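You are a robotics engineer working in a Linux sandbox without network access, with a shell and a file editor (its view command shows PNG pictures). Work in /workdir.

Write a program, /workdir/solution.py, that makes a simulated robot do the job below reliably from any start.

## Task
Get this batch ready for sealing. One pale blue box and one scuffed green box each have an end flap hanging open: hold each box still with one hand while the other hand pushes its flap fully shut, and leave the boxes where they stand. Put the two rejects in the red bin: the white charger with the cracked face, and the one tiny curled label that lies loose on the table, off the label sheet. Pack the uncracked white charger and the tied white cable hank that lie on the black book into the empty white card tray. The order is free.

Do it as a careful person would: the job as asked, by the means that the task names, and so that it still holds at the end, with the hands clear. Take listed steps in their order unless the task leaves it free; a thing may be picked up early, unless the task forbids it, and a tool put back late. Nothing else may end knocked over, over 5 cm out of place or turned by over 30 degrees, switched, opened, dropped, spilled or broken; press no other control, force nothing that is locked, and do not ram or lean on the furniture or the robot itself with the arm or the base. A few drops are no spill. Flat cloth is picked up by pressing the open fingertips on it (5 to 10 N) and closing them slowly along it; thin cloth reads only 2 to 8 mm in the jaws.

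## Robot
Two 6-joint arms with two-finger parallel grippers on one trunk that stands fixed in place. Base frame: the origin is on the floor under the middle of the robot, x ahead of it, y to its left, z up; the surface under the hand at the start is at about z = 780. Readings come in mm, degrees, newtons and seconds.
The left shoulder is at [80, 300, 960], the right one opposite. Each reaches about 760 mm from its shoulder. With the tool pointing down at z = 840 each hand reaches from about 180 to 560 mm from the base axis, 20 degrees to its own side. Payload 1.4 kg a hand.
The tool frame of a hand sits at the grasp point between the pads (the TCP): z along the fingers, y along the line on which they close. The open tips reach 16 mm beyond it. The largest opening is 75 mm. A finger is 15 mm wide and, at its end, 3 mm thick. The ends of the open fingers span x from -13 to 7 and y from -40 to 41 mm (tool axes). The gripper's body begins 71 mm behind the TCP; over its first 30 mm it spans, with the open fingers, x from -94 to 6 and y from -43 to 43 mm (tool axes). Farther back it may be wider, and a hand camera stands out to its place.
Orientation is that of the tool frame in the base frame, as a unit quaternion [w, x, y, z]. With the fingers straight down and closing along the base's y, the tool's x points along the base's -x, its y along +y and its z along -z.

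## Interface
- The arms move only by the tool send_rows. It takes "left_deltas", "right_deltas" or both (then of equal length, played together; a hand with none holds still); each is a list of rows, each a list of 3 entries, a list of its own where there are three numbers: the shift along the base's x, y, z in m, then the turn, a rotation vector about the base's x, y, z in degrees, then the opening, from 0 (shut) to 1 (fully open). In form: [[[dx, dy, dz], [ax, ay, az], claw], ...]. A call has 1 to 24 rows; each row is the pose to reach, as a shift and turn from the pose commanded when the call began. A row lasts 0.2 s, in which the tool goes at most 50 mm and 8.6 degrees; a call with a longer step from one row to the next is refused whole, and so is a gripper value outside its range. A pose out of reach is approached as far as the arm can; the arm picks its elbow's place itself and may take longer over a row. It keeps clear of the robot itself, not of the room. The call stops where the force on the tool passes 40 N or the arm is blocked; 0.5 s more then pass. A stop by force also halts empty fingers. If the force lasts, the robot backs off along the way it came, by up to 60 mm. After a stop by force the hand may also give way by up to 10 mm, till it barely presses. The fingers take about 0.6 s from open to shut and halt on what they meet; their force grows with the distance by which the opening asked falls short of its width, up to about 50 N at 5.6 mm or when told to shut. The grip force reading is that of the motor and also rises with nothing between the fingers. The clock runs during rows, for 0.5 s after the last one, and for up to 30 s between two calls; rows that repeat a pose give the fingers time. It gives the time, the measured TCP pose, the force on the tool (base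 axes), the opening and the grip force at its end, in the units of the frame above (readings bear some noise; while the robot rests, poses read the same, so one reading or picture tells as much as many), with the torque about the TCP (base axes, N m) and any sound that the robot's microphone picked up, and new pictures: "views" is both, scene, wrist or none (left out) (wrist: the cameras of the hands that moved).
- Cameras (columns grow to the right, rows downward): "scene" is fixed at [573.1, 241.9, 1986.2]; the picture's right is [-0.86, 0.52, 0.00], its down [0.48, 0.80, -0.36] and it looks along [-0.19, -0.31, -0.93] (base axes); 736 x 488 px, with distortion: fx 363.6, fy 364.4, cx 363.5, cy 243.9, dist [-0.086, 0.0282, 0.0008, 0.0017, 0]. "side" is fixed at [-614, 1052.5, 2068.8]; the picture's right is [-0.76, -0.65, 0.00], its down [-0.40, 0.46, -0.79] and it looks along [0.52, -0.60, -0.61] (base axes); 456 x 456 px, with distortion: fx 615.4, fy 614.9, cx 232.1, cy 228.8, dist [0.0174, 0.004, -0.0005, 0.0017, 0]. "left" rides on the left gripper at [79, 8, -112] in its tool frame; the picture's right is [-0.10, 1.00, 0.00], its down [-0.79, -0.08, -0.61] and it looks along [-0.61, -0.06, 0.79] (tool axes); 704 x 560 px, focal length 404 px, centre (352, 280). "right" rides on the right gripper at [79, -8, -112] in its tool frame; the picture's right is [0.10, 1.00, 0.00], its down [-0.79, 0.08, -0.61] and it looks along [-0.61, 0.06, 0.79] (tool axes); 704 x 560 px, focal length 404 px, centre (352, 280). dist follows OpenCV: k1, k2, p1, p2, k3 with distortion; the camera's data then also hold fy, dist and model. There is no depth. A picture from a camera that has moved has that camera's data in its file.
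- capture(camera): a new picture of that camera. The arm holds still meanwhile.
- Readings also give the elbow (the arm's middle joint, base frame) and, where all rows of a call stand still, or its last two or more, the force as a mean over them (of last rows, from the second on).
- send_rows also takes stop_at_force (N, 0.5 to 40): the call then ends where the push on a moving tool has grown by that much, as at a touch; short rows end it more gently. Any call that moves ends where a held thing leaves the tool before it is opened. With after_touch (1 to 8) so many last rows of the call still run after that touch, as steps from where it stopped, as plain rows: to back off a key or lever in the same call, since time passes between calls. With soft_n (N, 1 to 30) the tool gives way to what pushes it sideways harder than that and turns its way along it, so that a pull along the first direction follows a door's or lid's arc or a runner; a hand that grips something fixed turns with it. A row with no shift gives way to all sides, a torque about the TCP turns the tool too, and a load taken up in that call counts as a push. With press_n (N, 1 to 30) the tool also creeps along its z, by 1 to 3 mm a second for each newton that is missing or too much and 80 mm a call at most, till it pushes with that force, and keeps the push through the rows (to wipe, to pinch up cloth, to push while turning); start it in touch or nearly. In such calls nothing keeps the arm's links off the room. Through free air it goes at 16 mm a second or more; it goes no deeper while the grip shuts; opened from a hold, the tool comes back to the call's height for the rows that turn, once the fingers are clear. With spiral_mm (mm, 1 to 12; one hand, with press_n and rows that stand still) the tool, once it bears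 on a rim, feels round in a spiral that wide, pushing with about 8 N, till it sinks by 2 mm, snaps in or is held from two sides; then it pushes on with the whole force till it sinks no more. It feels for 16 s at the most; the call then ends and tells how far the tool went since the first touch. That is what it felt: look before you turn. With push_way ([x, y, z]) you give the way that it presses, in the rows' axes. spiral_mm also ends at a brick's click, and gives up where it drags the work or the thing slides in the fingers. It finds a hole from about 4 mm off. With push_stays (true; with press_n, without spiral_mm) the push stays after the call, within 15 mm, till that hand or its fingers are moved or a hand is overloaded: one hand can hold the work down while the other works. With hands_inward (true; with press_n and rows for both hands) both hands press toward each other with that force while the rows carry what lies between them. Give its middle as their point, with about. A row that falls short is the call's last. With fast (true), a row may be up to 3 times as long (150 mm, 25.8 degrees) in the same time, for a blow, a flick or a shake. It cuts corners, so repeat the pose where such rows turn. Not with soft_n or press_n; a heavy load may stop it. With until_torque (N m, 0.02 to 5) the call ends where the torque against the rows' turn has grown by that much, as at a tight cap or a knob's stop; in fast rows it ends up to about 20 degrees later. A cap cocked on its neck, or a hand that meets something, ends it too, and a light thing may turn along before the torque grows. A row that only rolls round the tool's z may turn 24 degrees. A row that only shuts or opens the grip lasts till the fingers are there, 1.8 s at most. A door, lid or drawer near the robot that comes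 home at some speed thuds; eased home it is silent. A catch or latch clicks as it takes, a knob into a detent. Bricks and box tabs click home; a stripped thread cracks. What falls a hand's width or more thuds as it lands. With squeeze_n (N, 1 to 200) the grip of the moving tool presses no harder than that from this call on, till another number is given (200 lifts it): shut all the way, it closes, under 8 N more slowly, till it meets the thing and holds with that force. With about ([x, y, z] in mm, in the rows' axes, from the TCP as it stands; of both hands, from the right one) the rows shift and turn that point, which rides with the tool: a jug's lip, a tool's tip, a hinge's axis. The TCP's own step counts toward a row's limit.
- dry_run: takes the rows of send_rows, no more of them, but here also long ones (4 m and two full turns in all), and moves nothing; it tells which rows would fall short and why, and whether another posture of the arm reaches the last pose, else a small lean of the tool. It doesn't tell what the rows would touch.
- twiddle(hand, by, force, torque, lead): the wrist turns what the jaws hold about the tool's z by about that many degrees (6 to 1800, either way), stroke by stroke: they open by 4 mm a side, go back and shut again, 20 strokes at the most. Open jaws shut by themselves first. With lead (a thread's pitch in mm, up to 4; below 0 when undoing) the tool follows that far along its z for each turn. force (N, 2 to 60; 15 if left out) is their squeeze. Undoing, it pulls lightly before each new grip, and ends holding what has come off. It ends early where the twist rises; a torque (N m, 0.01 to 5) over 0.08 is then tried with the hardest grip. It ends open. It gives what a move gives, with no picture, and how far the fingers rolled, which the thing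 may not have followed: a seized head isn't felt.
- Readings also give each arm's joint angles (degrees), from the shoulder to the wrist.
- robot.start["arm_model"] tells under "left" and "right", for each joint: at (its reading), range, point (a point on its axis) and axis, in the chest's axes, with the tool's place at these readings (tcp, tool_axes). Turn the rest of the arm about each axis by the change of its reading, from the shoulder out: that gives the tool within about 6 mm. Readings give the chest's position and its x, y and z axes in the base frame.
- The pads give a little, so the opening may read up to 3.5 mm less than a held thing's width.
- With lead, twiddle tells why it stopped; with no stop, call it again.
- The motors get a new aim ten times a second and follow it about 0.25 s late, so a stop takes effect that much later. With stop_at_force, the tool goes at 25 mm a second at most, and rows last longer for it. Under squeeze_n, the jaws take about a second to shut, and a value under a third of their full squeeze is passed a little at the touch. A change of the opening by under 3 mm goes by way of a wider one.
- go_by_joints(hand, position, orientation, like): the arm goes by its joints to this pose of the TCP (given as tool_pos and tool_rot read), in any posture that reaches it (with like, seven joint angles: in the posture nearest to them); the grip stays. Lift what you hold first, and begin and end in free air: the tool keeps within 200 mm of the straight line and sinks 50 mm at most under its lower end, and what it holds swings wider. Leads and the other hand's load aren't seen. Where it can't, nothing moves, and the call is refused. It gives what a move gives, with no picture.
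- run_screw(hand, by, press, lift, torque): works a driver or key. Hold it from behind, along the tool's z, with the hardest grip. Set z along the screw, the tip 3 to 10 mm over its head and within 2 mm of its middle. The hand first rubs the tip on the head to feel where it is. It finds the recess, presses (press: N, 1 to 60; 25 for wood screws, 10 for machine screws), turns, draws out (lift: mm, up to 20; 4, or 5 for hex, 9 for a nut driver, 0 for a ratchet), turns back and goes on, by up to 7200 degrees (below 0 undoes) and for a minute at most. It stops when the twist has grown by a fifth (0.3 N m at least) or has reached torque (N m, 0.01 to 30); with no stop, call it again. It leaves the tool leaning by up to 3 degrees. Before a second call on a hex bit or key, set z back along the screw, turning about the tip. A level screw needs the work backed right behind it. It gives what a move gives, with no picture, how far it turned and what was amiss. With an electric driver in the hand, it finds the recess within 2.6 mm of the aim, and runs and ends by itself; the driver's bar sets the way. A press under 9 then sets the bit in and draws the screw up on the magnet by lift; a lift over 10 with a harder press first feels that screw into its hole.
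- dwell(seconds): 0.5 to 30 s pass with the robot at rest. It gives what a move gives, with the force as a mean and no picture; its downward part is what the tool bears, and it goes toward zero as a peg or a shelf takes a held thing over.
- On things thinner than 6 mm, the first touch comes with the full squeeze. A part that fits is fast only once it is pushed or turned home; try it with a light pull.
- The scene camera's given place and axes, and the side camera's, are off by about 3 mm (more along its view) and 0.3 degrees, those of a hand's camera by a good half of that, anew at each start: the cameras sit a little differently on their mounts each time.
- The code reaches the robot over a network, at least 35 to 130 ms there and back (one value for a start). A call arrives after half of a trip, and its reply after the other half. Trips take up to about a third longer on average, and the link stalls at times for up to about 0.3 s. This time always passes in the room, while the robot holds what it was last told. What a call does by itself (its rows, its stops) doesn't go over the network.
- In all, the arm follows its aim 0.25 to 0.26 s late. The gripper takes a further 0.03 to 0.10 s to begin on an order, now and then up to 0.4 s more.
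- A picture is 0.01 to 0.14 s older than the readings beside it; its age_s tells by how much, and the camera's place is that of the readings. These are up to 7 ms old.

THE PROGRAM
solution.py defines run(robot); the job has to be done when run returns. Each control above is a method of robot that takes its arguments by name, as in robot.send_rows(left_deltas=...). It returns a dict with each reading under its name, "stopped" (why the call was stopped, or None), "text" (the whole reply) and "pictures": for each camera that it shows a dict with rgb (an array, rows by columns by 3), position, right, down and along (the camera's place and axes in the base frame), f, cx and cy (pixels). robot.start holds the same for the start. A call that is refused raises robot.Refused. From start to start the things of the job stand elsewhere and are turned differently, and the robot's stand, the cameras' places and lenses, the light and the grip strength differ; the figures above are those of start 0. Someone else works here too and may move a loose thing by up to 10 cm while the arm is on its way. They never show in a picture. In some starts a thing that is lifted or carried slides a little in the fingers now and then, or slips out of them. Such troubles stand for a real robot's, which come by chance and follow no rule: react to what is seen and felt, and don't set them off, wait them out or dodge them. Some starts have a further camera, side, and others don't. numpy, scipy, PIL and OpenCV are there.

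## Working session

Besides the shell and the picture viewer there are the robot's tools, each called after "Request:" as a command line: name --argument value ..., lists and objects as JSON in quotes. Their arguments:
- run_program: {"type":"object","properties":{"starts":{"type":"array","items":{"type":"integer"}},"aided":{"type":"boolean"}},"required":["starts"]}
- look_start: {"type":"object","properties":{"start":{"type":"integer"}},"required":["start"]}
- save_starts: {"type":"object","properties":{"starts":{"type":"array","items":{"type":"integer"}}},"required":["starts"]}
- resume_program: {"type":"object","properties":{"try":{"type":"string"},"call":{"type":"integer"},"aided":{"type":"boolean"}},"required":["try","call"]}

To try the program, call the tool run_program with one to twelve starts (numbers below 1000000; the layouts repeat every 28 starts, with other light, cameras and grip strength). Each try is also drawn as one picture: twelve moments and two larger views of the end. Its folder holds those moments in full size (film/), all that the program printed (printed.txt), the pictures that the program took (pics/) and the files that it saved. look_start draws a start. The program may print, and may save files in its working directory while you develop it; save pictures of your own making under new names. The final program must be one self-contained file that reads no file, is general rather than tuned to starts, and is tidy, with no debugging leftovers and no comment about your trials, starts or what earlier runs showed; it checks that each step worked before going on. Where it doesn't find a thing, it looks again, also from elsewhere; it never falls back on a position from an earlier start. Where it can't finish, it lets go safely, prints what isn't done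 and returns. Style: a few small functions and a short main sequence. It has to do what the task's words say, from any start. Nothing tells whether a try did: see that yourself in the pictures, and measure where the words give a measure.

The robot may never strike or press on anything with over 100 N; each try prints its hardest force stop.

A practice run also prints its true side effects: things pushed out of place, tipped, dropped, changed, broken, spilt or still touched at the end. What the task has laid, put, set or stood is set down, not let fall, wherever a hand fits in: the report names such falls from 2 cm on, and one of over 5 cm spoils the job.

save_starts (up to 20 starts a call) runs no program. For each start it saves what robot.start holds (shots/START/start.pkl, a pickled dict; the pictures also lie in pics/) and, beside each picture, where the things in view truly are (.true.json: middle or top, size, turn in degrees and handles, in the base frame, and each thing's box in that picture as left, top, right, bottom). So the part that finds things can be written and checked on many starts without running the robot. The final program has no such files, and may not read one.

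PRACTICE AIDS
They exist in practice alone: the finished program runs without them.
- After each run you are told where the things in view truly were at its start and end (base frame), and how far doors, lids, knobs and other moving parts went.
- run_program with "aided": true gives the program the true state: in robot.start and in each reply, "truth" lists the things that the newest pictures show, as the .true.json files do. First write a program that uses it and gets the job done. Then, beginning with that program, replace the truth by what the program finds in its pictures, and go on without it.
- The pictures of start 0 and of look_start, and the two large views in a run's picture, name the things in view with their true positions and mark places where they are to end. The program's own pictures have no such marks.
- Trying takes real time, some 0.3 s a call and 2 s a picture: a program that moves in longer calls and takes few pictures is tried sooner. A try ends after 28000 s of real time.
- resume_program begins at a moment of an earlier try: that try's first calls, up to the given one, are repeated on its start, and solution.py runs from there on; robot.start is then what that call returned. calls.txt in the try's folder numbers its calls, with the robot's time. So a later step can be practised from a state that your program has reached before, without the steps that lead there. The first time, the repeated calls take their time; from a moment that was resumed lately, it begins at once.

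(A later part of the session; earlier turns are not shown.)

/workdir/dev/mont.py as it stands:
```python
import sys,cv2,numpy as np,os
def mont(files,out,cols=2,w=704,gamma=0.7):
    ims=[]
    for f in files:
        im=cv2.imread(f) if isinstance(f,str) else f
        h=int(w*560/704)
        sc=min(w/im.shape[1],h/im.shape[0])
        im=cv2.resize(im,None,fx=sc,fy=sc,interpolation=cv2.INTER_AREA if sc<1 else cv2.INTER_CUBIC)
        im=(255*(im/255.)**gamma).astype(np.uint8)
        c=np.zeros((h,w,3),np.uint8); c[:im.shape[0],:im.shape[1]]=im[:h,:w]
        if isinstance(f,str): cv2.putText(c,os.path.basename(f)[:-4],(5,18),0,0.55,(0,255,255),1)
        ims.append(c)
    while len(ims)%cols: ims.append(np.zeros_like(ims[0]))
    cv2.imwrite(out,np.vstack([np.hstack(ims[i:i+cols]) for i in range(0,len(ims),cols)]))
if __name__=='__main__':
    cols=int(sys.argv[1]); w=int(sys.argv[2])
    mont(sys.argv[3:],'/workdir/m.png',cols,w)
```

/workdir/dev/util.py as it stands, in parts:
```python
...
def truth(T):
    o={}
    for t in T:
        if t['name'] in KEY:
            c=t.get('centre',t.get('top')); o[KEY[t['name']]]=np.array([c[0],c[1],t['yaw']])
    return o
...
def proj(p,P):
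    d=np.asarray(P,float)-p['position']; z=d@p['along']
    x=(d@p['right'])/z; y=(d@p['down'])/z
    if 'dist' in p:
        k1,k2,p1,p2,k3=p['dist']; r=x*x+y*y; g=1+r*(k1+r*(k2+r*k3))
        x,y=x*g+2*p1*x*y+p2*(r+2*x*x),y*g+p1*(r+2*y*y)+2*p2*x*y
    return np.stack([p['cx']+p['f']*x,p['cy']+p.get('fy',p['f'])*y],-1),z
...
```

View /workdir/m.png

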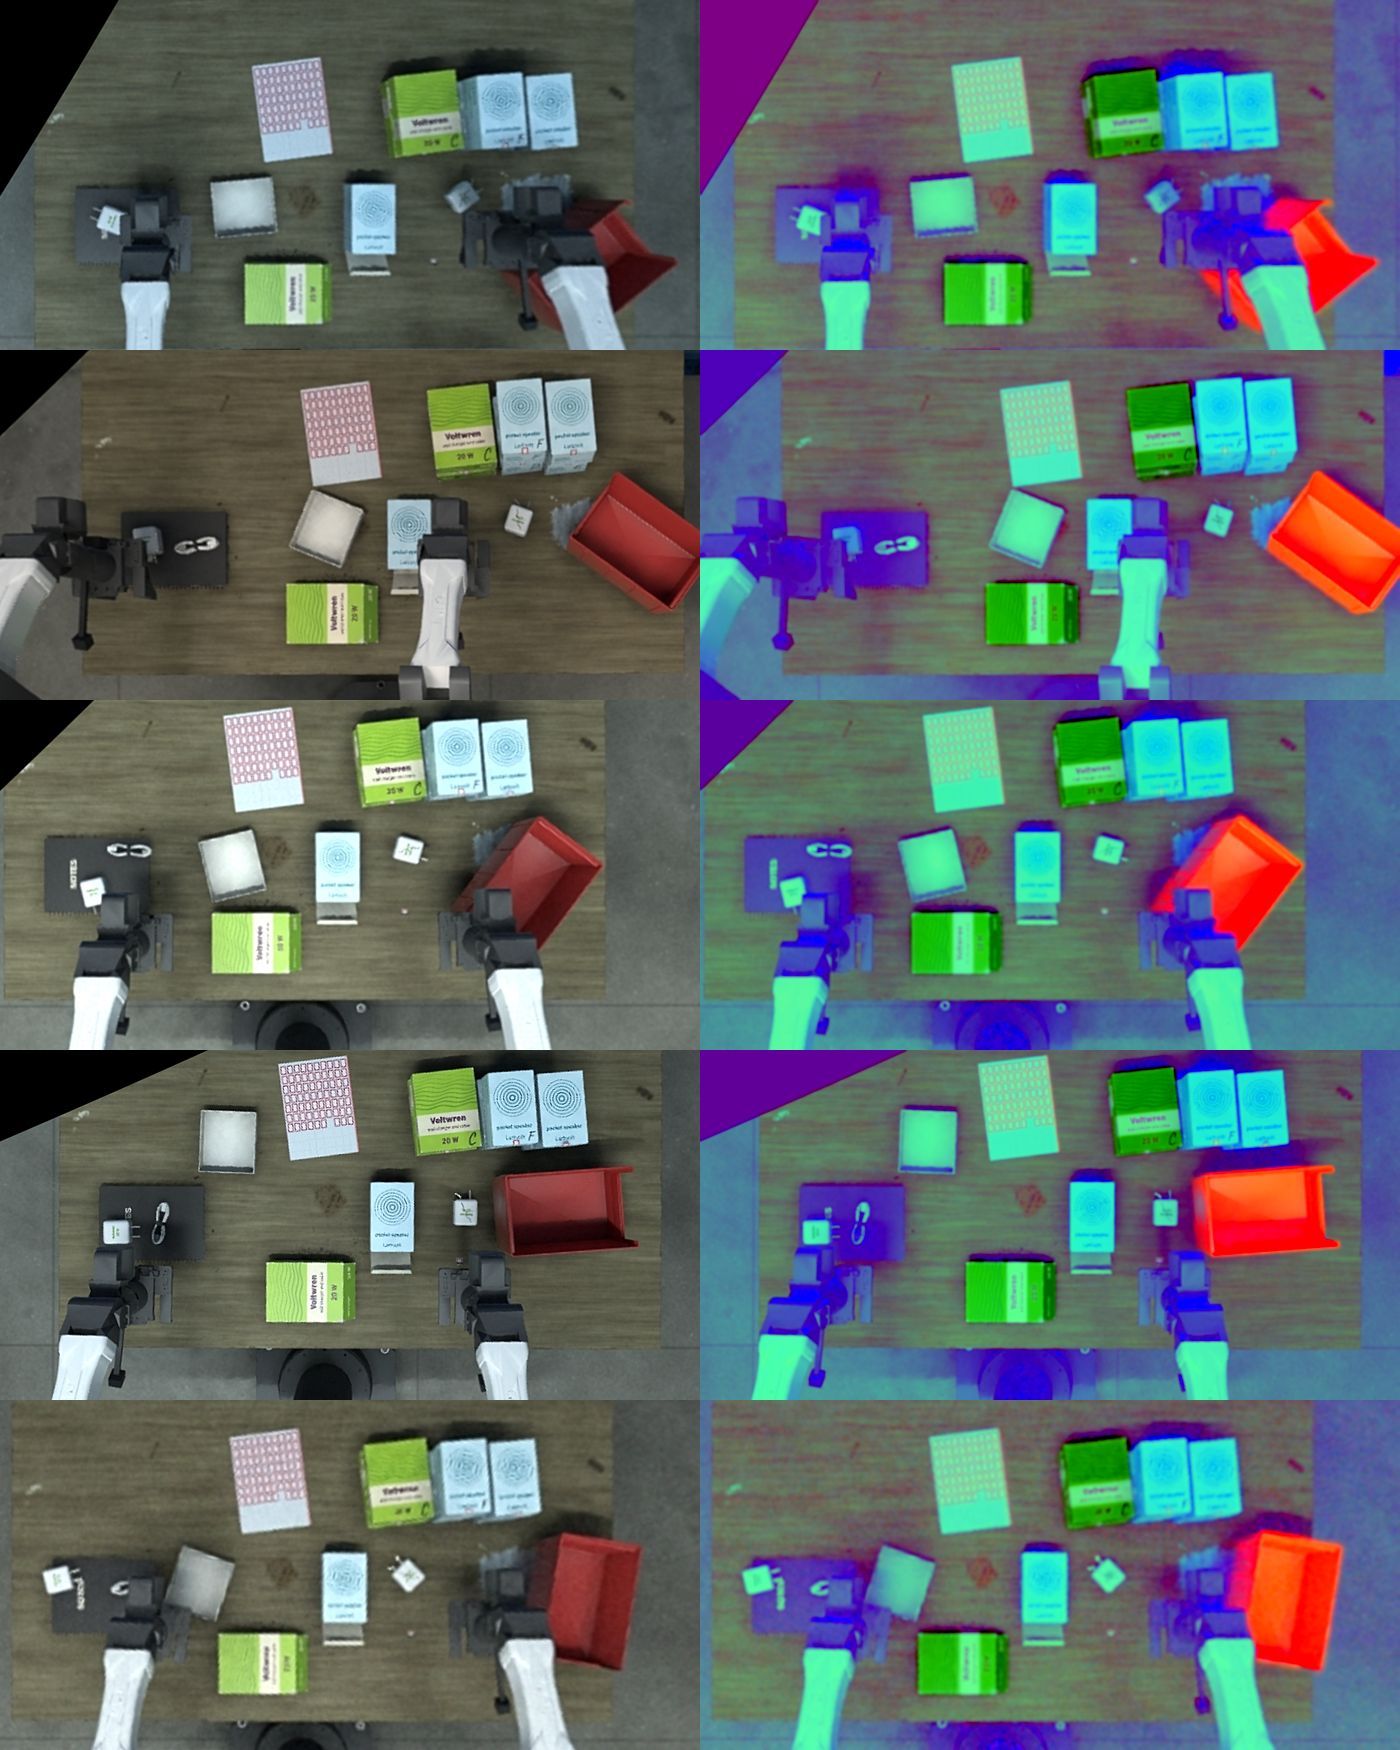

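```bash
cd /workdir; cat > dev/kin.py <<'E'
import numpy as np, cv2, pickle, time
from scipy.spatial.transform import Rotation as Rot

UP = np.array([0., 0., 1.])
SIDE = {'left': 1, 'right': -1}
DOWN = np.diag([-1., 1., -1.])
WRIST = np.array([-44.2, 0., -166.1])
def rot(axis, deg):
    return Rot.from_euler(axis, deg, degrees=True).as_matrix()
def wrap(a, period=360.):
    return (a + period / 2) % period - period / 2
def facing(heading, tilt=0.):
    return rot('z', heading) @ rot('y', -tilt) @ DOWN
def arm_coords(hand, p, R):
    w = p + R @ WRIST - [60, 300 * SIDE[hand], 960]
    az = np.degrees(np.arctan2(w[1], w[0]))
    pitch, lean, roll = Rot.from_matrix(rot('z', -az) @ R @ DOWN).as_euler('YXZ', degrees=True)
    return np.array([az, np.hypot(w[0], w[1]), w[2], -pitch, lean, roll])
def arm_pose(hand, c):
    az, r, z, pitch, lean, roll = c
    R = rot('z', az) @ rot('YXZ', [-pitch, lean, roll]) @ DOWN
    return rot('z', az) @ [r, 0, z] + [60, 300 * SIDE[hand], 960] - R @ WRIST, R
def joints(c):
    az, r, z, pitch, lean, roll = c
    x, z = r - 20 - 74 * np.sin(np.radians(pitch)), z + 74 * np.cos(np.radians(pitch))
    d = np.hypot(x, z)
    bend = np.arccos(np.clip((d * d - 264 ** 2 - 252.2 ** 2) / (2 * 264 * 252.2), -1, 1))
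    sh = np.degrees(np.arctan2(x, z) - np.arctan2(252.2 * np.sin(bend), 264 + 252.2 * np.cos(bend)))
    el = np.degrees(bend) + 13.76
    return d, sh, el, 180 - pitch - sh - el
def reachable(hand, p, R):
    c = arm_coords(hand, p, R)
    d, sh, el, wr = joints(c)
    return d < 510 and el < 165 and abs(wr) < 85 and abs(c[4]) < 80 and abs(c[5]) < 113
class Bot:
    def __init__(s, robot):
        s.r = robot; s.last = robot.start; s.claw = {'left': 1., 'right': 1.}; s.log = []; s.truth = {}
        s.note(robot.start, 'start')
    def note(s, rep, tag=''):
        if 'left_tool_pos' in rep: s.last = rep
        for t in rep.get('truth', []):
            if t['name'] != 'card tray' and 'centre' in t or t['name'] == 'card tray inside': s.truth[t['name']] = t
        s.log.append((tag, {**{k: v for k, v in s.last.items() if k not in ('pictures','truth')}, **rep}))
        return rep
    def T(s, k):
        t = s.truth[{'blue':'unsealed speaker box','green':'scuffed charger box','reject':'cracked wall charger','charger':'wall charger','hank':'tied cable hank','book':'tally book','tray':'card tray inside','bin':'reject bin','label':'curled stray label'}[k]]
        c = t.get('centre', t.get('top'))
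        return np.array(c, float), t['yaw']
    def pose(s, h):
        w, x, y, z = s.last[h + '_tool_rot']
        return np.array(s.last[h + '_tool_pos']), Rot.from_quat([x, y, z, w]).as_matrix()
    def play(s, h, poses, **kw):
        p0, R0 = s.pose(h)
        for i in range(0, len(poses), 24):
            rows = [[list((p - p0) / 1000), list(Rot.from_matrix(R @ R0.T).as_rotvec(degrees=True)), s.claw[h]] for p, R in poses[i:i + 24]]
            rep = s.note(s.r.send_rows(**{h + '_deltas': rows}, **kw), ('rows', h, rows, kw))
            p0, R0 = poses[min(i + 23, len(poses) - 1)]
            if rep['stopped']: break
        p1, R1 = s.pose(h)
        extra = [l for l in rep['text'].split('\n') if not l.startswith(('left_', 'right_', 'chest', 'clock', 'left joints', 'right joints', 'truth'))]
        print('%5.1f' % rep['clock'], h, poses[-1][0].round(1), 'err', (p1 - poses[-1][0]).round(1), Rot.from_matrix(R1 @ poses[-1][1].T).as_rotvec(degrees=True).round(1), 'F', rep[h + '_ft_force'], 'w', rep[h + '_width'], rep[h + '_grasp_force'], [e[:200] for e in extra] or '')
        return rep
    def line(s, h, p=None, R=None, claw=None, step=30, hold=1, **kw):
        p0, R0 = s.pose(h)
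        p = p0 if p is None else np.array(p, float); R = R0 if R is None else R
        w = Rot.from_matrix(R @ R0.T).as_rotvec()
        if claw is not None: s.claw[h] = claw
        n = int(max(1, np.ceil(np.linalg.norm(p - p0) / step), np.ceil(np.degrees(np.linalg.norm(w)) / 7)))
        return s.play(h, [(p0 + (p - p0) * min(k / n, 1), Rot.from_rotvec(w * min(k / n, 1)).as_matrix() @ R0) for k in range(1, n + 1 + hold)], **kw)
    def swing(s, h, p, R, claw=None, **kw):
        if claw is not None: s.claw[h] = claw
        a, b = arm_coords(h, *s.pose(h)), arm_coords(h, np.array(p, float), R)
        for n in range(1, 200):
            P = [arm_pose(h, a + (b - a) * k / n) for k in range(n + 1)]
            if all(np.linalg.norm(q[0] - r[0]) < 40 and np.degrees(Rot.from_matrix(q[1] @ r[1].T).magnitude()) < 8 for q, r in zip(P, P[1:])): break
        return s.play(h, P[1:] + P[-1:], **kw)
    def settle(s, h, p, R, tol=1.5, n=6, **kw):
        for i in range(n):
            if np.linalg.norm(s.pose(h)[0] - p) < tol: break
            s.line(h, p, R, hold=0)
    def cap(s, c): return s.note(s.r.capture(camera=c), 'cap')['pictures'][c]
    def park(s, h):
        s.swing(h, *arm_pose(h, [80 * SIDE[h], 270, 190, 10, 0, 0]))
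    def save(s): pickle.dump(s.log, open('log.pkl', 'wb'))
E
cat > dev/e1.py <<'E'
def run(robot):
    b=Bot(robot)
    for h in SIDE:
        p,R=b.pose(h); print(joints(arm_coords(h,p,R)), b.last[h+'_joint angles'])
        b.line(h,p+[-20,0,75])
    for h in SIDE: b.park(h)
    b.cap('scene')
    rng=np.random.default_rng(int(abs(robot.start['pictures']['scene']['position'][0])))
    for h,names in (('left',['book','book','charger','tray','tray','green','green','blue','blue']),('right',['blue','blue','green','green','reject','reject','bin','bin','blue'])):
        b.swing(h,[350,300*SIDE[h],980],facing(0,10))
        for k in names:
            c,_=b.T(k)
            az=np.degrees(np.arctan2(c[1]-300*SIDE[h],c[0]-60))
            for i in range(300):
                R=facing(az+rng.uniform(-70,70),rng.uniform(0,40))
                p=np.array([c[0],c[1],rng.uniform(950,1000) if h=='right' else rng.uniform(890,960)])+R@[1,0,0]*rng.uniform(0,100)*[1,1,0]
                if reachable(h,p,R): break
            else: continue
            b.swing(h,p,R,claw=rng.choice([0,1.]))
            b.cap(h)
            if k in('book','green'):
                b.line(h,p+[0,0,-60]); b.cap(h)
        b.swing(h,[350,300*SIDE[h],980],facing(0,10))
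        if h=='left': b.park(h)
    if robot.start['pictures']['scene']['position'][0]==573.1:
        b.swing('left',[380,130,1030],facing(-60,55),claw=0)
        for hd,cl in ((0,1),(0,0),(90,1),(130,1)):
            b.swing('right',[430,-130,900],facing(hd,0),claw=cl); b.cap('left')
    b.save()
E
cat dev/kin.py dev/e1.py > solution.py
```

```text
(no output)
```

Request:
run_program --starts '[0,21,25]' --aided true

```text
start 0: the program ran to its end; ended at 85 s after 67 calls; force stops 0; side effects: none; picture: runs/004_start0/film.png
truly, at the start (base frame, mm): unsealed speaker box middle [470.0, -110.0, 811.0], turned -90.0 degrees; flap of the unsealed speaker box middle [379.0, -110.0, 801.0], turned to 51.4 degrees (shut 0.0, open 70.0); scuffed charger box middle [320.0, 60.0, 799.0], turned 0.0 degrees; flap of the scuffed charger box middle [320.0, -28.0, 802.0], turned to 47.6 degrees (shut 0.0, open 70.0); cracked wall charger middle [515.0, -309.0, 793.0], turned 35.0 degrees; curled stray label middle [380.0, -250.0, 780.0], turned -90.0 degrees; wall charger middle [469.0, 406.0, 806.0], turned 160.0 degrees; card tray inside top [490.0, 137.0, 782.0], turned -175.0 degrees; tied cable hank middle [422.0, 338.0, 801.0], turned -87.0 degrees; curled stray label end middle [374.0, -250.0, 784.0], turned to -64.0 degrees (shut 0.0, open 90.0); tally book middle [450.0, 370.0, 786.0], turned 0.0 degrees; rear flap of the scuffed charger box middle [320.0, 134.0, 796.0], turned to 0.0 degrees (shut 0.0, open 70.0); flap of the sealed speaker box marked f middle [608.0, -331.0, 874.0], turned to -0.0 degrees (shut 0.0, open 70.0); reject bin middle [381.0, -509.0, 842.0], turned 39.0 degrees; card tray middle [490.0, 137.0,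 793.0], turned -175.0 degrees; pocket speaker middle [476.0, -110.0, 805.0], turned -90.0 degrees
truly, at the end (base frame, mm): unsealed speaker box middle [470.0, -110.0, 811.0], turned -90.0 degrees; flap of the unsealed speaker box middle [379.0, -110.0, 801.0], turned to 51.4 degrees (shut 0.0, open 70.0); scuffed charger box middle [320.0, 60.0, 799.0], turned 0.0 degrees; flap of the scuffed charger box middle [320.0, -28.0, 802.0], turned to 47.6 degrees (shut 0.0, open 70.0); cracked wall charger middle [515.0, -309.0, 793.0], turned 35.0 degrees; reject bin top [381.0, -509.0, 784.0], turned 39.0 degrees; curled stray label middle [380.0, -250.0, 780.0], turned -90.0 degrees; wall charger middle [469.0, 406.0, 806.0], turned 160.0 degrees; card tray inside top [490.0, 137.0, 782.0], turned -175.0 degrees; tied cable hank middle [422.0, 338.0, 801.0], turned -87.0 degrees; pocket speaker middle [476.0, -110.0, 805.0], turned -90.0 degrees; curled stray label end middle [374.0, -250.0, 784.0], turned to -64.0 degrees (shut 0.0, open 90.0); seal label middle [598.0, -208.0, 820.0], turned -83.0 degrees; flap of the sealed charger box marked c middle [602.0, -221.0, 832.0], turned to 0.0 degrees (shut 0.0, open 70.0); flap of the sealed charger box marked b middle [598.0, -219.0, 799.0], turned to 0.0 degrees (shut 0.0, open 70.0); rear flap of the scuffed charger box middle [320.0, 134.0, 796.0], turned to 0.0 degrees (shut 0.0, open 70.0)
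truly, parts that move: flap of the unsealed speaker box turns from 0 (shut) to 70 (open) degrees: 51.4 at the start, 51.4 to 51.4 on the way, 51.4 at the end; flap of the scuffed charger box turns from 0 (shut) to 70 (open) degrees: 47.6 at the start, 47.6 to 47.6 on the way, 47.6 at the end; curled stray label end turns from 0 (shut) to 90 (open) degrees: -64 at the start, -64 to -64 on the way, -64 at the end; rear flap of the scuffed charger box turns from 0 (shut) to 70 (open) degrees: 0 at the start, 0 to 0 on the way, 0 at the end; flap of the sealed speaker box marked f turns from 0 (shut) to 70 (open) degrees: -0 at the start, -0 to -0 on the way, -0 at the end; flap of the sealed speaker box marked d turns from 0 (shut) to 70 (open) degrees: 0 at the start, 0 to 0 on the way, 0 at the end; flap of the sealed charger box marked c turns from 0 (shut) to 70 (open) degrees: 0 at the start, 0 to 0 on the way, 0 at the end; seal end of the loosely sealed speaker box turns from 0 (shut) to 90 (open) degrees: 22 at the start, 22 to 22 on the way, 22 at the end
err [ 0.1 -0.1  5.8] [-0.2 -0.3 -0.1] F [0.0, 0.2, 2.7] w 75.0 0.1 
 31.5 left [332.8 101.1 955.9] err [ -0.7   2.2 -11.1] [ 0.8  0.5 -0.1] F [0.2, -0.3, -1.5] w 75.0 0.1 
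 33.0 left [332.8 101.1 895.9] err [ 3.  -1.3 10.2] [-0.7 -1.2  0. ] F [0.5, 0.2, 2.0] w 75.0 0.1 
 35.5 left [417.6 -38.  902.1] err [-3.7  3.1 -2. ] [-0.7  0.7 -0.3] F [-3.6, 5.4, -0.1] w 75.0 0.1 
 36.9 left [399.8 -48.4 903.5] err [ 3.3 -1.6  1.4] [-0.1 -0.6  0.2] F [-3.7, 4.6, -1.6] w 75.0 0.0 
 40.0 left [350. 300. 980.] err [ 0.2 -1.4 -4.1] [0.3 0.  0.1] F [3.1, -0.8, 1.6] w 75.0 0.0 
 43.0 left [104.3 551.4 978.7] err [-1.3  3.4  0.9] [-0.6 -0.1  0.2] F [0.7, 4.2, 1.9] w 75.0 0.0 
 46.0 right [ 350. -300.  980.] err [ 1.1 -0.6  2.3] [ 0.3 -0.3  0. ] F [-0.3, -0.2, -0.7] w 75.0 0.0 
 48.5 right [ 455.4 -128.5  982.3] err [ 0.4 -3.5  0.7] [-0.6 -0.2 -0.5] F [1.9, 1.1, 1.6] w 0.0 38.9 
 50.8 right [ 445.7 -115.3  962.2] err [-0.3  0.1 -0.3] [ 1.1 -0.6  0.6] F [-4.8, -4.4, -2.9] w 75.0 0.0 
 53.0 right [313.8  54.8 995.2] err [-0.5  1.  -5.6] [-1.2  0.9 -0.2] F [3.6, 3.8, 2.0] w 75.0 0.1 
 54.3 right [313.8  54.8 935.2] err [0.  0.5 8.1] [ 0.9 -0.7 -0.1] F [1.1, 1.2, 2.4] w 75.0 0.0 
 56.3 right [271.6  -5.3 968.4] err [-0.4  0.1 -3. ] [-0.2 -0.4  0.2] F [-2.5, -3.0, -1.2] w 0.0 38.3 
 57.6 right [271.6  -5.3 908.4] err [1.5 1.3 4.1] [ 0.5 -0.4 -0.2] F [-1.1, -0.9, 2.0] w 0.0 38.6 
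 60.9 right [ 479.3 -338.3  980. ] err [ -4.4   0.5 -13.7] [-0.5  2.5 -0.2] F [0.9, 0.4, -1.6] w 0.0 38.6 
 62.3 right [ 457.7 -343.   983.7] err [3.6 1.  3.8] [ 0.  -1.2  0.6] F [4.3, -0.2, 2.1] w 75.0 0.1 
 64.5 right [ 336.1 -514.   999.6] err [ 4.8 -2.5  3.9] [-0.  -0.4 -0.4] F [0.3, -0.6, -0.5] w 0.0 36.6 
 65.8 right [ 353.1 -507.8  990.7] err [-3.5 -1.4 -1.5] [0.5 0.4 0.2] F [2.9, -4.0, 1.6] w 0.0 36.7 
 68.7 right [ 449.8 -162.4  988.5] err [-3.8 -1.   4.1] [-0.2 -0.6 -0.9] F [-3.5, -0.8, -2.6] w 75.0 0.0 
 71.6 right [ 350. -300.  980.] err [ 4.8  5.4 -3.9] [ 0.4 -0.1  1. ] F [2.4, 0.6, 0.8] w 75.0 0.0 
 76.2 left [ 380.  130. 1030.] err [1.  0.8 1.1] [0.3 0.3 0. ] F [-1.0, 0.3, -1.9] w 0.0 38.9 
 78.3 right [ 430. -130.  900.] err [-2.4 -1.7  6.5] [ 0.1 -0.9 -0.3] F [-2.4, -1.7, -0.5] w 75.0 0.1 
 79.4 right [ 430. -130.  900.] err [-0.1 -1.1 -1. ] [-0.2  0.3 -0.1] F [-4.3, -1.7, 0.1] w 0.0 37.0 
 82.7 right [ 430. -130.  900.] err [-0.  -2.5 -9.2] [-0.6  0.6 -0.4] F [0.0, -0.5, -1.9] w 75.0 0.0 
 84.9 right [ 430. -130.  900.] err [ 1.1 -0.4  0.8] [ 0.3 -0.1  0.2] F [1.8, 0.1, -0.5] w 75.0 0.0

start 21: the program ran to its end; ended at 76 s after 58 calls; force stops 0; side effects: none; picture: runs/004_start21/film.png
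truly, at the start (base frame, mm): unsealed speaker box middle [520.0, -60.0, 811.0], turned -90.0 degrees; flap of the unsealed speaker box middle [429.0, -60.0, 801.0], turned to 51.4 degrees (shut 0.0, open 70.0); scuffed charger box middle [370.0, 110.0, 799.0], turned 0.0 degrees; flap of the scuffed charger box middle [370.0, 22.0, 802.0], turned to 47.6 degrees (shut 0.0, open 70.0); cracked wall charger middle [552.0, -185.0, 793.0], turned 135.0 degrees; reject bin top [493.0, -507.0, 784.0], turned -99.0 degrees; curled stray label middle [430.0, -200.0, 780.0], turned -90.0 degrees; wall charger middle [538.0, 496.0, 806.0], turned 14.0 degrees; card tray inside top [528.0, 227.0, 782.0], turned 70.0 degrees; tied cable hank middle [525.0, 360.0, 801.0], turned 15.0 degrees; rear flap of the scuffed charger box middle [370.0, 184.0, 796.0], turned to 0.0 degrees (shut 0.0, open 70.0); card tray middle [528.0, 227.0, 793.0], turned 70.0 degrees; tally book middle [500.0, 420.0, 786.0], turned 0.0 degrees; reject bin middle [493.0, -507.0, 842.0], turned -99.0 degrees; flap of the sealed speaker box marked f middle [658.0, -281.0, 874.0], turned to -0.0 degrees (shut 0.0, open 70.0); flap of the loosely sealed speaker box middle [657.0, -372.0, 874.0], turned to -0.0 degrees (shut 0.0, open 70.0)
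truly, at the end (base frame, mm): unsealed speaker box middle [520.0, -60.0, 811.0], turned -90.0 degrees; flap of the unsealed speaker box middle [429.0, -60.0, 801.0], turned to 51.4 degrees (shut 0.0, open 70.0); scuffed charger box middle [370.0, 110.0, 799.0], turned 0.0 degrees; flap of the scuffed charger box middle [370.0, 22.0, 802.0], turned to 47.6 degrees (shut 0.0, open 70.0); cracked wall charger middle [552.0, -185.0, 793.0], turned 135.0 degrees; reject bin top [493.0, -507.0, 784.0], turned -99.0 degrees; curled stray label middle [430.0, -200.0, 780.0], turned -90.0 degrees; wall charger middle [538.0, 496.0, 806.0], turned 14.0 degrees; card tray inside top [528.0, 227.0, 782.0], turned 70.0 degrees; tied cable hank middle [525.0, 360.0, 801.0], turned 15.0 degrees; curled stray label end middle [424.0, -200.0, 784.0], turned to -64.0 degrees (shut 0.0, open 90.0); reject bin middle [493.0, -507.0, 842.0], turned -99.0 degrees; flap of the sealed speaker box marked f middle [658.0, -281.0, 874.0], turned to -0.0 degrees (shut 0.0, open 70.0); flap of the loosely sealed speaker box middle [657.0, -372.0, 874.0], turned to -0.0 degrees (shut 0.0, open 70.0); pocket speaker middle [526.0, -60.0, 805.0], turned -90.0 degrees; flap of the sealed speaker box marked d middle [659.0, -280.0, 812.0], turned to 0.0 degrees (shut 0.0, open 70.0)
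truly, parts that move: flap of the unsealed speaker box turns from 0 (shut) to 70 (open) degrees: 51.4 at the start, 51.4 to 51.4 on the way, 51.4 at the end; flap of the scuffed charger box turns from 0 (shut) to 70 (open) degrees: 47.6 at the start, 47.6 to 47.6 on the way, 47.6 at the end; rear flap of the scuffed charger box turns from 0 (shut) to 70 (open) degrees: 0 at the start, 0 to 0 on the way, 0 at the end; flap of the sealed speaker box marked f turns from 0 (shut) to 70 (open) degrees: -0 at the start, -0 to -0 on the way, -0 at the end; flap of the loosely sealed speaker box turns from 0 (shut) to 70 (open) degrees: -0 at the start, -0 to -0 on the way, -0 at the end; flap of the sealed speaker box marked d turns from 0 (shut) to 70 (open) degrees: 0 at the start, 0 to 0 on the way, 0 at the end; flap of the sealed charger box marked c turns from 0 (shut) to 70 (open) degrees: 0 at the start, 0 to 0 on the way, 0 at the end; end of the label in the first column of the first  turns from 0 (shut) to 90 (open) degrees: -0 at the start, -0 to -0 on the way, -0 at the end
 839.8] err [3.  2.6 4. ] [ 0.2 -0.3 -0.2] F [0.7, 1.5, 1.5] w 0.0 35.0 
 22.3 left [507.9 513.5 939.7] err [ -3.3  -3.8 -13.5] [0.6 1.3 0.1] F [5.2, 2.1, 0.1] w 74.9 0.0 
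 24.8 left [441.2 248.7 906. ] err [1.  0.8 4.6] [ 0.3 -0.4 -0.4] F [1.0, 0.5, -0.9] w 74.9 0.1 
 26.8 left [483.3 288.2 930.9] err [-2.  -0.4  5.2] [-0.  -1.   0.2] F [-7.0, -0.5, -0.5] w 0.0 36.6 
 29.0 left [312.9 115.1 904.7] err [ 1.3  0.3 -3.6] [-0.5  1.  -0.6] F [2.9, -2.6, 0.6] w 74.9 0.0 
 30.2 left [312.9 115.1 844.7] err [ 2.2 -1.9  5.9] [-0.5 -1.1  0.4] F [-0.4, 0.7, 1.7] w 74.9 0.1 
 32.0 left [340.6  93.4 926. ] err [-4.7  0.9 -3.8] [ 0.   0.7 -0.6] F [-4.7, 2.3, -2.2] w 0.0 40.3 
 33.2 left [340.6  93.4 866. ] err [ 2.7 -1.6  4.1] [-0.1 -0.5  0.3] F [0.6, -0.5, 2.5] w 0.0 39.3 
 36.2 left [474.6  -3.4 944. ] err [ 2.4  5.5 -0.9] [ 0.4 -1.   1. ] F [-6.5, 5.1, -2.7] w 74.9 0.1 
 37.6 left [516.  -53.4 910.1] err [-1.4  1.3 -0.5] [0.6 0.7 0.1] F [-3.8, 3.9, -1.0] w 0.0 39.9 
 40.8 left [350. 300. 980.] err [ 2.  -5.  -5.1] [-0.8 -0.4 -1.4] F [3.8, -0.5, 1.6] w 0.0 40.0 
 43.8 left [104.3 551.4 978.7] err [-1.4  3.1  0.3] [-0.1  0.2  1. ] F [0.6, 1.0, 0.7] w 0.0 40.2 
 46.7 right [ 350. -300.  980.] err [-2.2  1.4  2.3] [ 0.3 -0.6 -1. ] F [-2.9, 0.0, -2.5] w 74.9 0.1 
 49.1 right [433.3 -41.3 978.1] err [ 0.8 -1.   3.8] [0.2 0.2 0.8] F [-5.7, -4.7, -3.4] w 74.9 0.0 
 52.5 right [518.4 -79.4 965.1] err [ 0.6  0.2 -0.2] [-0.1 -0.9 -0.5] F [-10.6, -3.7, -3.5] w 0.0 40.8 
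 54.7 right [370.  107.7 977. ] err [-0.9 -1.1 -9.4] [-0.5  1.   0.4] F [5.6, 5.9, 2.3] w 0.0 40.5 
 55.9 right [370.  107.7 917. ] err [ 0.6  0.5 -0.3] [ 0.1 -0.1 -0. ] F [4.9, 5.0, 1.3] w 0.0 40.4 
 58.7 right [338.5 100.2 974.1] err [ 1.  -0.7  8.5] [-0.  -0.6  0.2] F [-0.9, -1.8, -0.1] w 74.5 0.2 
 60.1 right [338.5 100.2 914.1] err [ -0.7  -1.5 -10.7] [-1.4  1.  -0.3] F [6.7, 10.3, 1.3] w 74.5 0.1 
 62.8 right [ 467.1 -174.4  985.3] err [0.1 1.2 6.5] [ 0.  -1.4 -0.6] F [-4.1, -2.4, -2.7] w 74.5 0.1 
 64.2 right [ 492.2 -154.4  951.7] err [-0.2  0.   7.8] [ 1.  -0.4  0.4] F [-2.3, -0.1, 1.0] w 74.5 0.1 
 67.0 right [ 456.6 -508.   969.5] err [  0.8   0.3 -10.3] [-0.8  0.4 -0.5] F [10.0, -5.3, 2.1] w 0.0 40.0 
 70.0 right [ 484.3 -448.2  956.1] err [ 0.9 -0.2 -0.3] [0.2 0.1 0.7] F [3.3, -1.6, -0.1] w 74.9 0.0 
 74.2 right [ 482.8 -102.4  986.1] err [-0.9 -1.7 -0.7] [ 0.   0.7 -1. ] F [-1.5, 0.0, 0.1] w 0.0 39.6 
 76.4 right [ 350. -300.  980.] err [2.4 4.5 4.2] [ 0.3 -1.   1.4] F [2.8, -0.5, 0.2] w 0.0 40.6

start 25: the program ran to its end; ended at 69 s after 50 calls; force stops 0; side effects: none; picture: runs/004_start25/film.png
truly, at the start (base frame, mm): unsealed speaker box middle [570.0, -160.0, 811.0], turned -90.0 degrees; flap of the unsealed speaker box middle [479.0, -160.0, 801.0], turned to 51.4 degrees (shut 0.0, open 70.0); scuffed charger box middle [420.0, 10.0, 799.0], turned 0.0 degrees; flap of the scuffed charger box middle [420.0, -78.0, 802.0], turned to 47.6 degrees (shut 0.0, open 70.0); cracked wall charger middle [546.0, -324.0, 793.0], turned 117.0 degrees; reject bin top [389.0, -479.0, 784.0], turned -92.0 degrees; curled stray label middle [480.0, -300.0, 780.0], turned -90.0 degrees; wall charger middle [543.0, 375.0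, 806.0], turned -18.0 degrees; card tray inside top [743.0, 132.0, 782.0], turned 74.0 degrees; tied cable hank middle [584.0, 268.0, 801.0], turned -93.0 degrees; curled stray label end middle [474.0, -300.0, 784.0], turned to -64.0 degrees (shut 0.0, open 90.0); tally book middle [550.0, 320.0, 786.0], turned 0.0 degrees; reject bin middle [389.0, -479.0, 842.0], turned -92.0 degrees; rear flap of the scuffed charger box middle [420.0, 84.0, 796.0], turned to 0.0 degrees (shut 0.0, open 70.0); flap of the sealed charger box marked c middle [702.0, -271.0, 832.0], turned to 0.0 degrees (shut 0.0, open 70.0); flap of the sealed charger box marked b middle [698.0, -269.0, 799.0], turned to 0.0 degrees (shut 0.0, open 70.0)
truly, at the end (base frame, mm): unsealed speaker box middle [570.0, -160.0, 811.0], turned -90.0 degrees; flap of the unsealed speaker box middle [479.0, -160.0, 801.0], turned to 51.4 degrees (shut 0.0, open 70.0); scuffed charger box middle [420.0, 10.0, 799.0], turned 0.0 degrees; flap of the scuffed charger box middle [420.0, -78.0, 802.0], turned to 47.6 degrees (shut 0.0, open 70.0); cracked wall charger middle [546.0, -324.0, 793.0], turned 117.0 degrees; reject bin top [389.0, -479.0, 784.0], turned -92.0 degrees; curled stray label middle [480.0, -300.0, 780.0], turned -90.0 degrees; wall charger middle [543.0, 375.0, 806.0], turned -18.0 degrees; card tray inside top [743.0, 132.0, 782.0], turned 74.0 degrees; tied cable hank middle [584.0, 268.0, 801.0], turned -93.0 degrees; curled stray label end middle [474.0, -300.0, 784.0], turned to -64.0 degrees (shut 0.0, open 90.0); reject bin middle [389.0, -479.0, 842.0], turned -92.0 degrees; pocket speaker middle [576.0, -160.0, 805.0], turned -90.0 degrees; card tray middle [420.0, 10.0, 796.0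], turned 0.0 degrees; seal label middle [707.0, -382.0, 899.0], turned 94.0 degrees; seal end of the sealed speaker box marked f middle [711.0, -382.0, 903.0], turned to 90.0 degrees (shut 0.0, open 90.0)
truly, parts that move: flap of the unsealed speaker box turns from 0 (shut) to 70 (open) degrees: 51.4 at the start, 51.4 to 51.4 on the way, 51.4 at the end; flap of the scuffed charger box turns from 0 (shut) to 70 (open) degrees: 47.6 at the start, 47.6 to 47.6 on the way, 47.6 at the end; curled stray label end turns from 0 (shut) to 90 (open) degrees: -64 at the start, -64 to -64 on the way, -64 at the end; rear flap of the scuffed charger box turns from 0 (shut) to 70 (open) degrees: 0 at the start, 0 to 0 on the way, 0 at the end; flap of the sealed charger box marked c turns from 0 (shut) to 70 (open) degrees: 0 at the start, 0 to 0 on the way, 0 at the end; flap of the sealed charger box marked b turns from 0 (shut) to 70 (open) degrees: 0 at the start, 0 to 0 on the way, 0 at the end; seal end of the sealed speaker box marked f turns from 0 (shut) to 90 (open) degrees: 90 at the start, 90 to 90 on the way, 90 at the end; flap of the sealed speaker box marked f turns from 0 (shut) to 70 (open) degrees: -0 at the start, -0 to -0 on the way, -0 at the end
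err [-2.7  0.4 -1. ] [-0.5 -0.3 -0.5] F [-2.4, -0.7, -1.6] w 75.0 0.1 
 14.3 left [500.4 268.6 952. ] err [-2.2  4.9  4.5] [-0.1  0.   0.3] F [-6.5, 0.4, -2.3] w 75.0 0.0 
 15.9 left [500.4 268.6 892. ] err [ 4.3 -1.5  4.6] [-0.1 -0.8 -0.2] F [0.4, 0.4, 1.8] w 75.0 0.0 
 17.9 left [537.9 294.3 898.5] err [-2.1 -1.3 -9.8] [-0.   1.5  0.4] F [-0.5, 1.0, -1.3] w 0.0 44.8 
 19.2 left [537.9 294.3 838.5] err [ 4.  -2.  13.2] [-0.2 -1.3  0.1] F [-1.2, 0.7, 2.2] w 0.0 45.4 
 23.2 left [491.8 423.6 928.5] err [ -4.1  -0.4 -17.8] [0.3 0.6 0.2] F [-5.3, -2.1, -3.2] w 0.0 45.0 
 26.5 left [351.6  52.7 959. ] err [1.1 0.7 7. ] [ 0.2 -0.9 -0.6] F [6.7, -4.9, 2.5] w 0.0 45.3 
 28.1 left [351.6  52.7 899. ] err [1.4 0.5 7.7] [-0.4 -0.6  0.1] F [0.2, 0.9, 1.8] w 0.0 45.6 
 30.9 left [422.7  32.6 932.1] err [-1.3 -1.5 -4.8] [ 0.6 -0.7  0.2] F [-0.4, -0.7, 0.2] w 0.0 44.4 
 32.2 left [422.7  32.6 872.1] err [ 3.  -1.   3.2] [-0.1 -0.4  0.1] F [-0.1, -1.0, 1.7] w 0.0 44.9 
 35.9 left [350. 300. 980.] err [ 2.4  1.  -6.1] [-1.  -0.2 -0.3] F [3.1, -0.5, 1.6] w 0.0 45.3 
 38.9 left [104.3 551.4 978.7] err [-3.5  1.7  0.4] [-0.3  0.3  0.7] F [1.4, 0.8, 0.1] w 0.0 45.1 
 41.9 right [ 350. -300.  980.] err [-4.8  1.6 -3. ] [ 0.6 -0.2 -0.4] F [-1.8, -1.1, -0.4] w 75.0 0.1 
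 44.1 right [ 539.4 -163.6  957.5] err [ 2.1 -2.   4.7] [ 0.2 -0.7 -0.1] F [-6.7, -2.4, -1.7] w 75.0 0.0 
 45.9 right [ 565.2 -158.1  995.6] err [ 0.5 -1.   1.5] [0.3 0.3 0.4] F [-5.4, -2.5, -2.3] w 75.0 0.1 
 48.3 right [373.9  12.9 950.5] err [ 1.1  5.7 -7. ] [-1.3  0.1  0. ] F [4.3, 5.2, 1.9] w 75.0 0.1 
 49.6 right [373.9  12.9 890.5] err [-3.2 -0.9  1.5] [-0.1  0.1 -0.2] F [1.6, 4.1, -0.3] w 75.0 0.1 
 51.2 right [382.2   4.4 993.4] err [ 5.2 -5.  -4.4] [-0.2  1.2 -0.4] F [0.9, 2.6, -2.6] w 75.0 0.0 
 52.6 right [382.2   4.4 933.4] err [0.  2.7 7.6] [ 1.  -0.8  0.6] F [4.5, 4.5, 2.4] w 75.0 0.1 
 55.8 right [ 468.5 -358.9  971.7] err [-4.  -1.5  1. ] [-0.4 -0.8 -0.3] F [-6.1, 0.4, -1.7] w 0.0 42.4 
 58.8 right [ 543.9 -321.5  966.1] err [ 2.2 -0.8  3.5] [ 0.7 -0.8  0.5] F [-7.5, -0.9, -2.4] w 74.7 0.1 
 61.1 right [ 352.6 -450.7  950.2] err [ 1.2  1.1 -4.4] [-0.3  0.9 -0.4] F [3.0, -1.0, 1.2] w 74.7 0.1 
 63.3 right [ 309.6 -471.4  953.8] err [-1.5  0.8 -0.9] [ 0.  -0.5 -0.2] F [-2.6, 2.5, -1.8] w 0.0 45.3 
 66.5 right [ 537.  -219.4  967.7] err [-1.3 -0.1  0.3] [-0.1 -0.3 -0.1] F [-10.8, -1.4, -4.3] w 0.0 45.1 
 69.0 right [ 350. -300.  980.] err [ 1.3  3.9 -2.1] [0.7 0.6 0.9] F [3.5, 0.8, 1.6] w 0.0 45.6
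```

```bash
cd /workdir; head -4 runs/004_start0/printed.txt; cd runs/004_start0/pics; python3 ../../../dev/mont.py 2 704 $(ls *_left.png | tail -4)
```

```text
(np.float64(397.7635747628844), np.float64(26.744546452002883), np.float64(92.97619544242696), np.float64(60.392493478850525)) [-0.2, 26.7, 0.0, 93.1, 60.3, 90.3, -0.2]
  1.4 left [376.6 302.5 961.4] err [-2.7  0.2 -5.4] [0.  0.8 0.1] F [-0.2, -0.1, -1.2] w 75.0 0.0 
(np.float64(397.27511576218876), np.float64(26.84432806478529), np.float64(93.14624519503342), np.float64(59.66478958056767)) [-0.3, 26.8, 0.0, 93.2, 59.7, 90.2, -0.2]
  2.9 right [ 378.6 -302.4  959.7] err [-1.  -0.5 -5.7] [ 0.   0.9 -0. ] F [-0.1, -1.0, -2.2] w 75.0 0.0 
```

View /workdir/m.png

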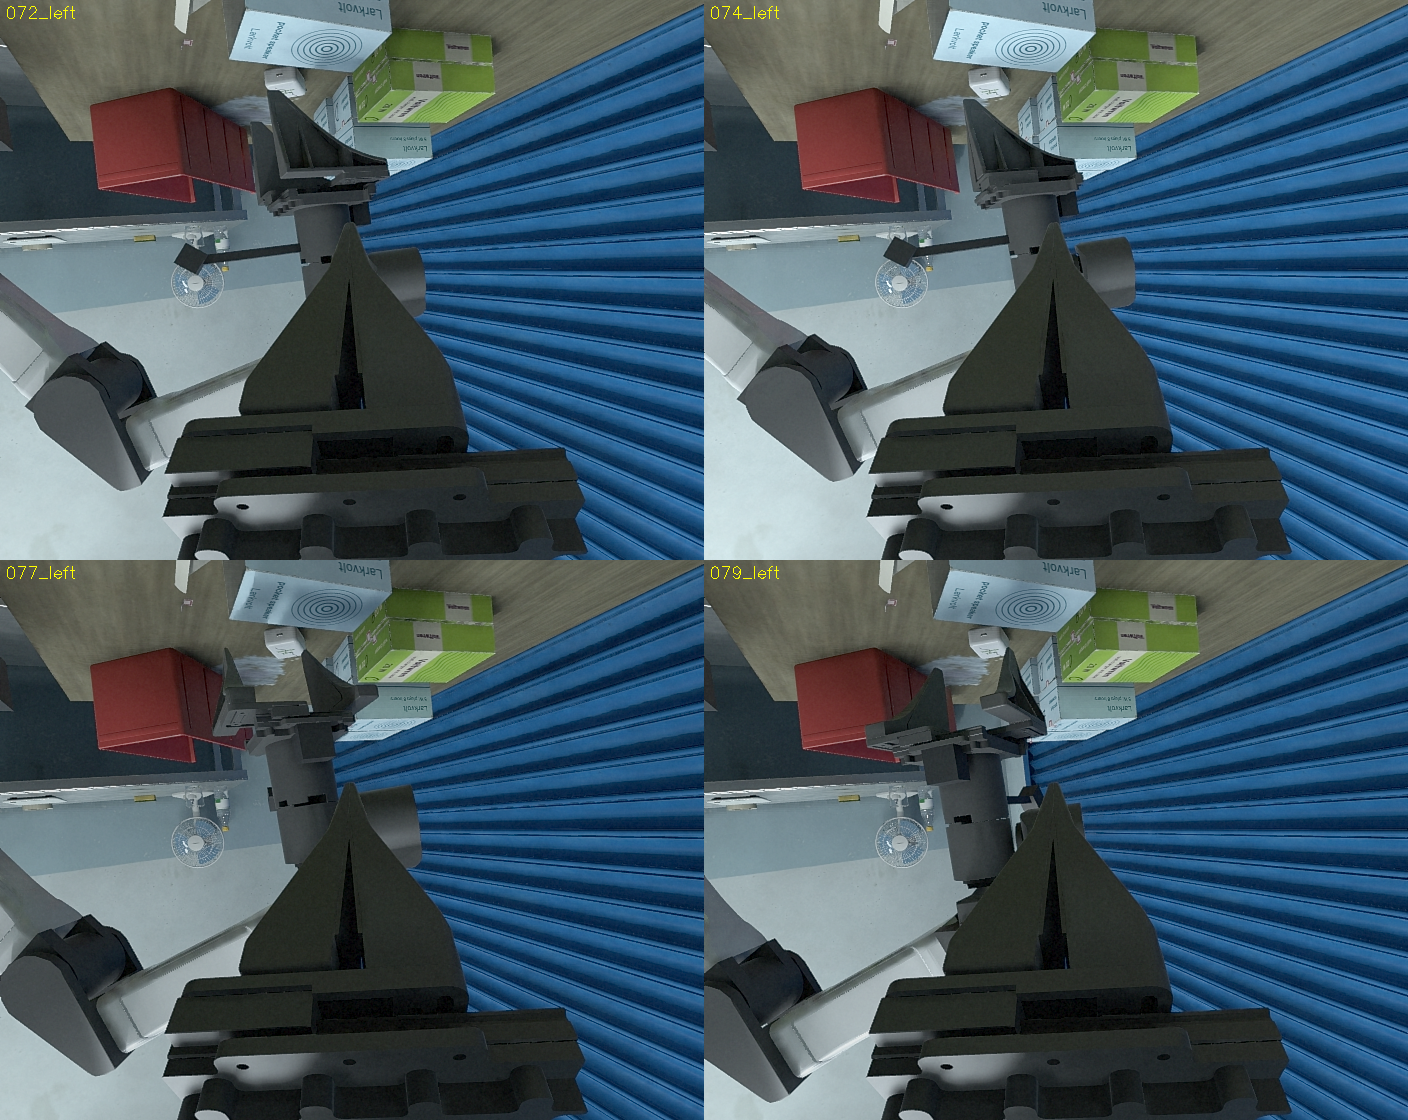

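```bash
cd /workdir; cat >> dev/util.py <<'E'
def q2R(q): return Rot.from_quat([q[1],q[2],q[3],q[0]]).as_matrix()
def load_run(d):
    return pickle.load(open(f'/workdir/runs/{d}/log.pkl','rb'))
E
python3 - <<'E'
import sys; sys.path.insert(0,'/workdir/dev')
from util import *
L=load_run('004_start0')
caps=[r for t,r in L if t=='cap'][-4:]
out=[]
for r,ax,off in ((caps[1],0,15),(caps[0],0,50),(caps[2],1,-60)):
    p=r['pictures']['left']; T=np.array(r['right_tool_pos']); R=q2R(r['right_tool_rot'])
    A,Z=np.meshgrid(np.arange(-140,120,.5),np.arange(-220,40,.5))
    P=np.stack([A,A*0+off,Z],-1) if ax==0 else np.stack([A*0+off,A,Z],-1)
    uv,_=proj(p,P@R.T+T)
    im=cv2.remap(p['rgb'],uv[...,0].astype('f4'),uv[...,1].astype('f4'),cv2.INTER_CUBIC)[...,::-1]
    im=(255*(im/255.)**.55).astype(np.uint8).copy()
    for a in range(-140,120,20):
        cv2.line(im,((a+140)*2,0),((a+140)*2,8),(0,255,255)); cv2.putText(im,str(a),((a+140)*2-10,20),0,.3,(0,255,255))
        for z in range(-220,40,20): cv2.circle(im,((a+140)*2,(z+220)*2),1,(0,0,255),-1)
    for z in range(-220,40,20): cv2.putText(im,str(z),(0,(z+220)*2),0,.3,(0,255,255))
    out.append(im)
cv2.imwrite('m.png',np.hstack(out))
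E
```

```text
(no output)
```

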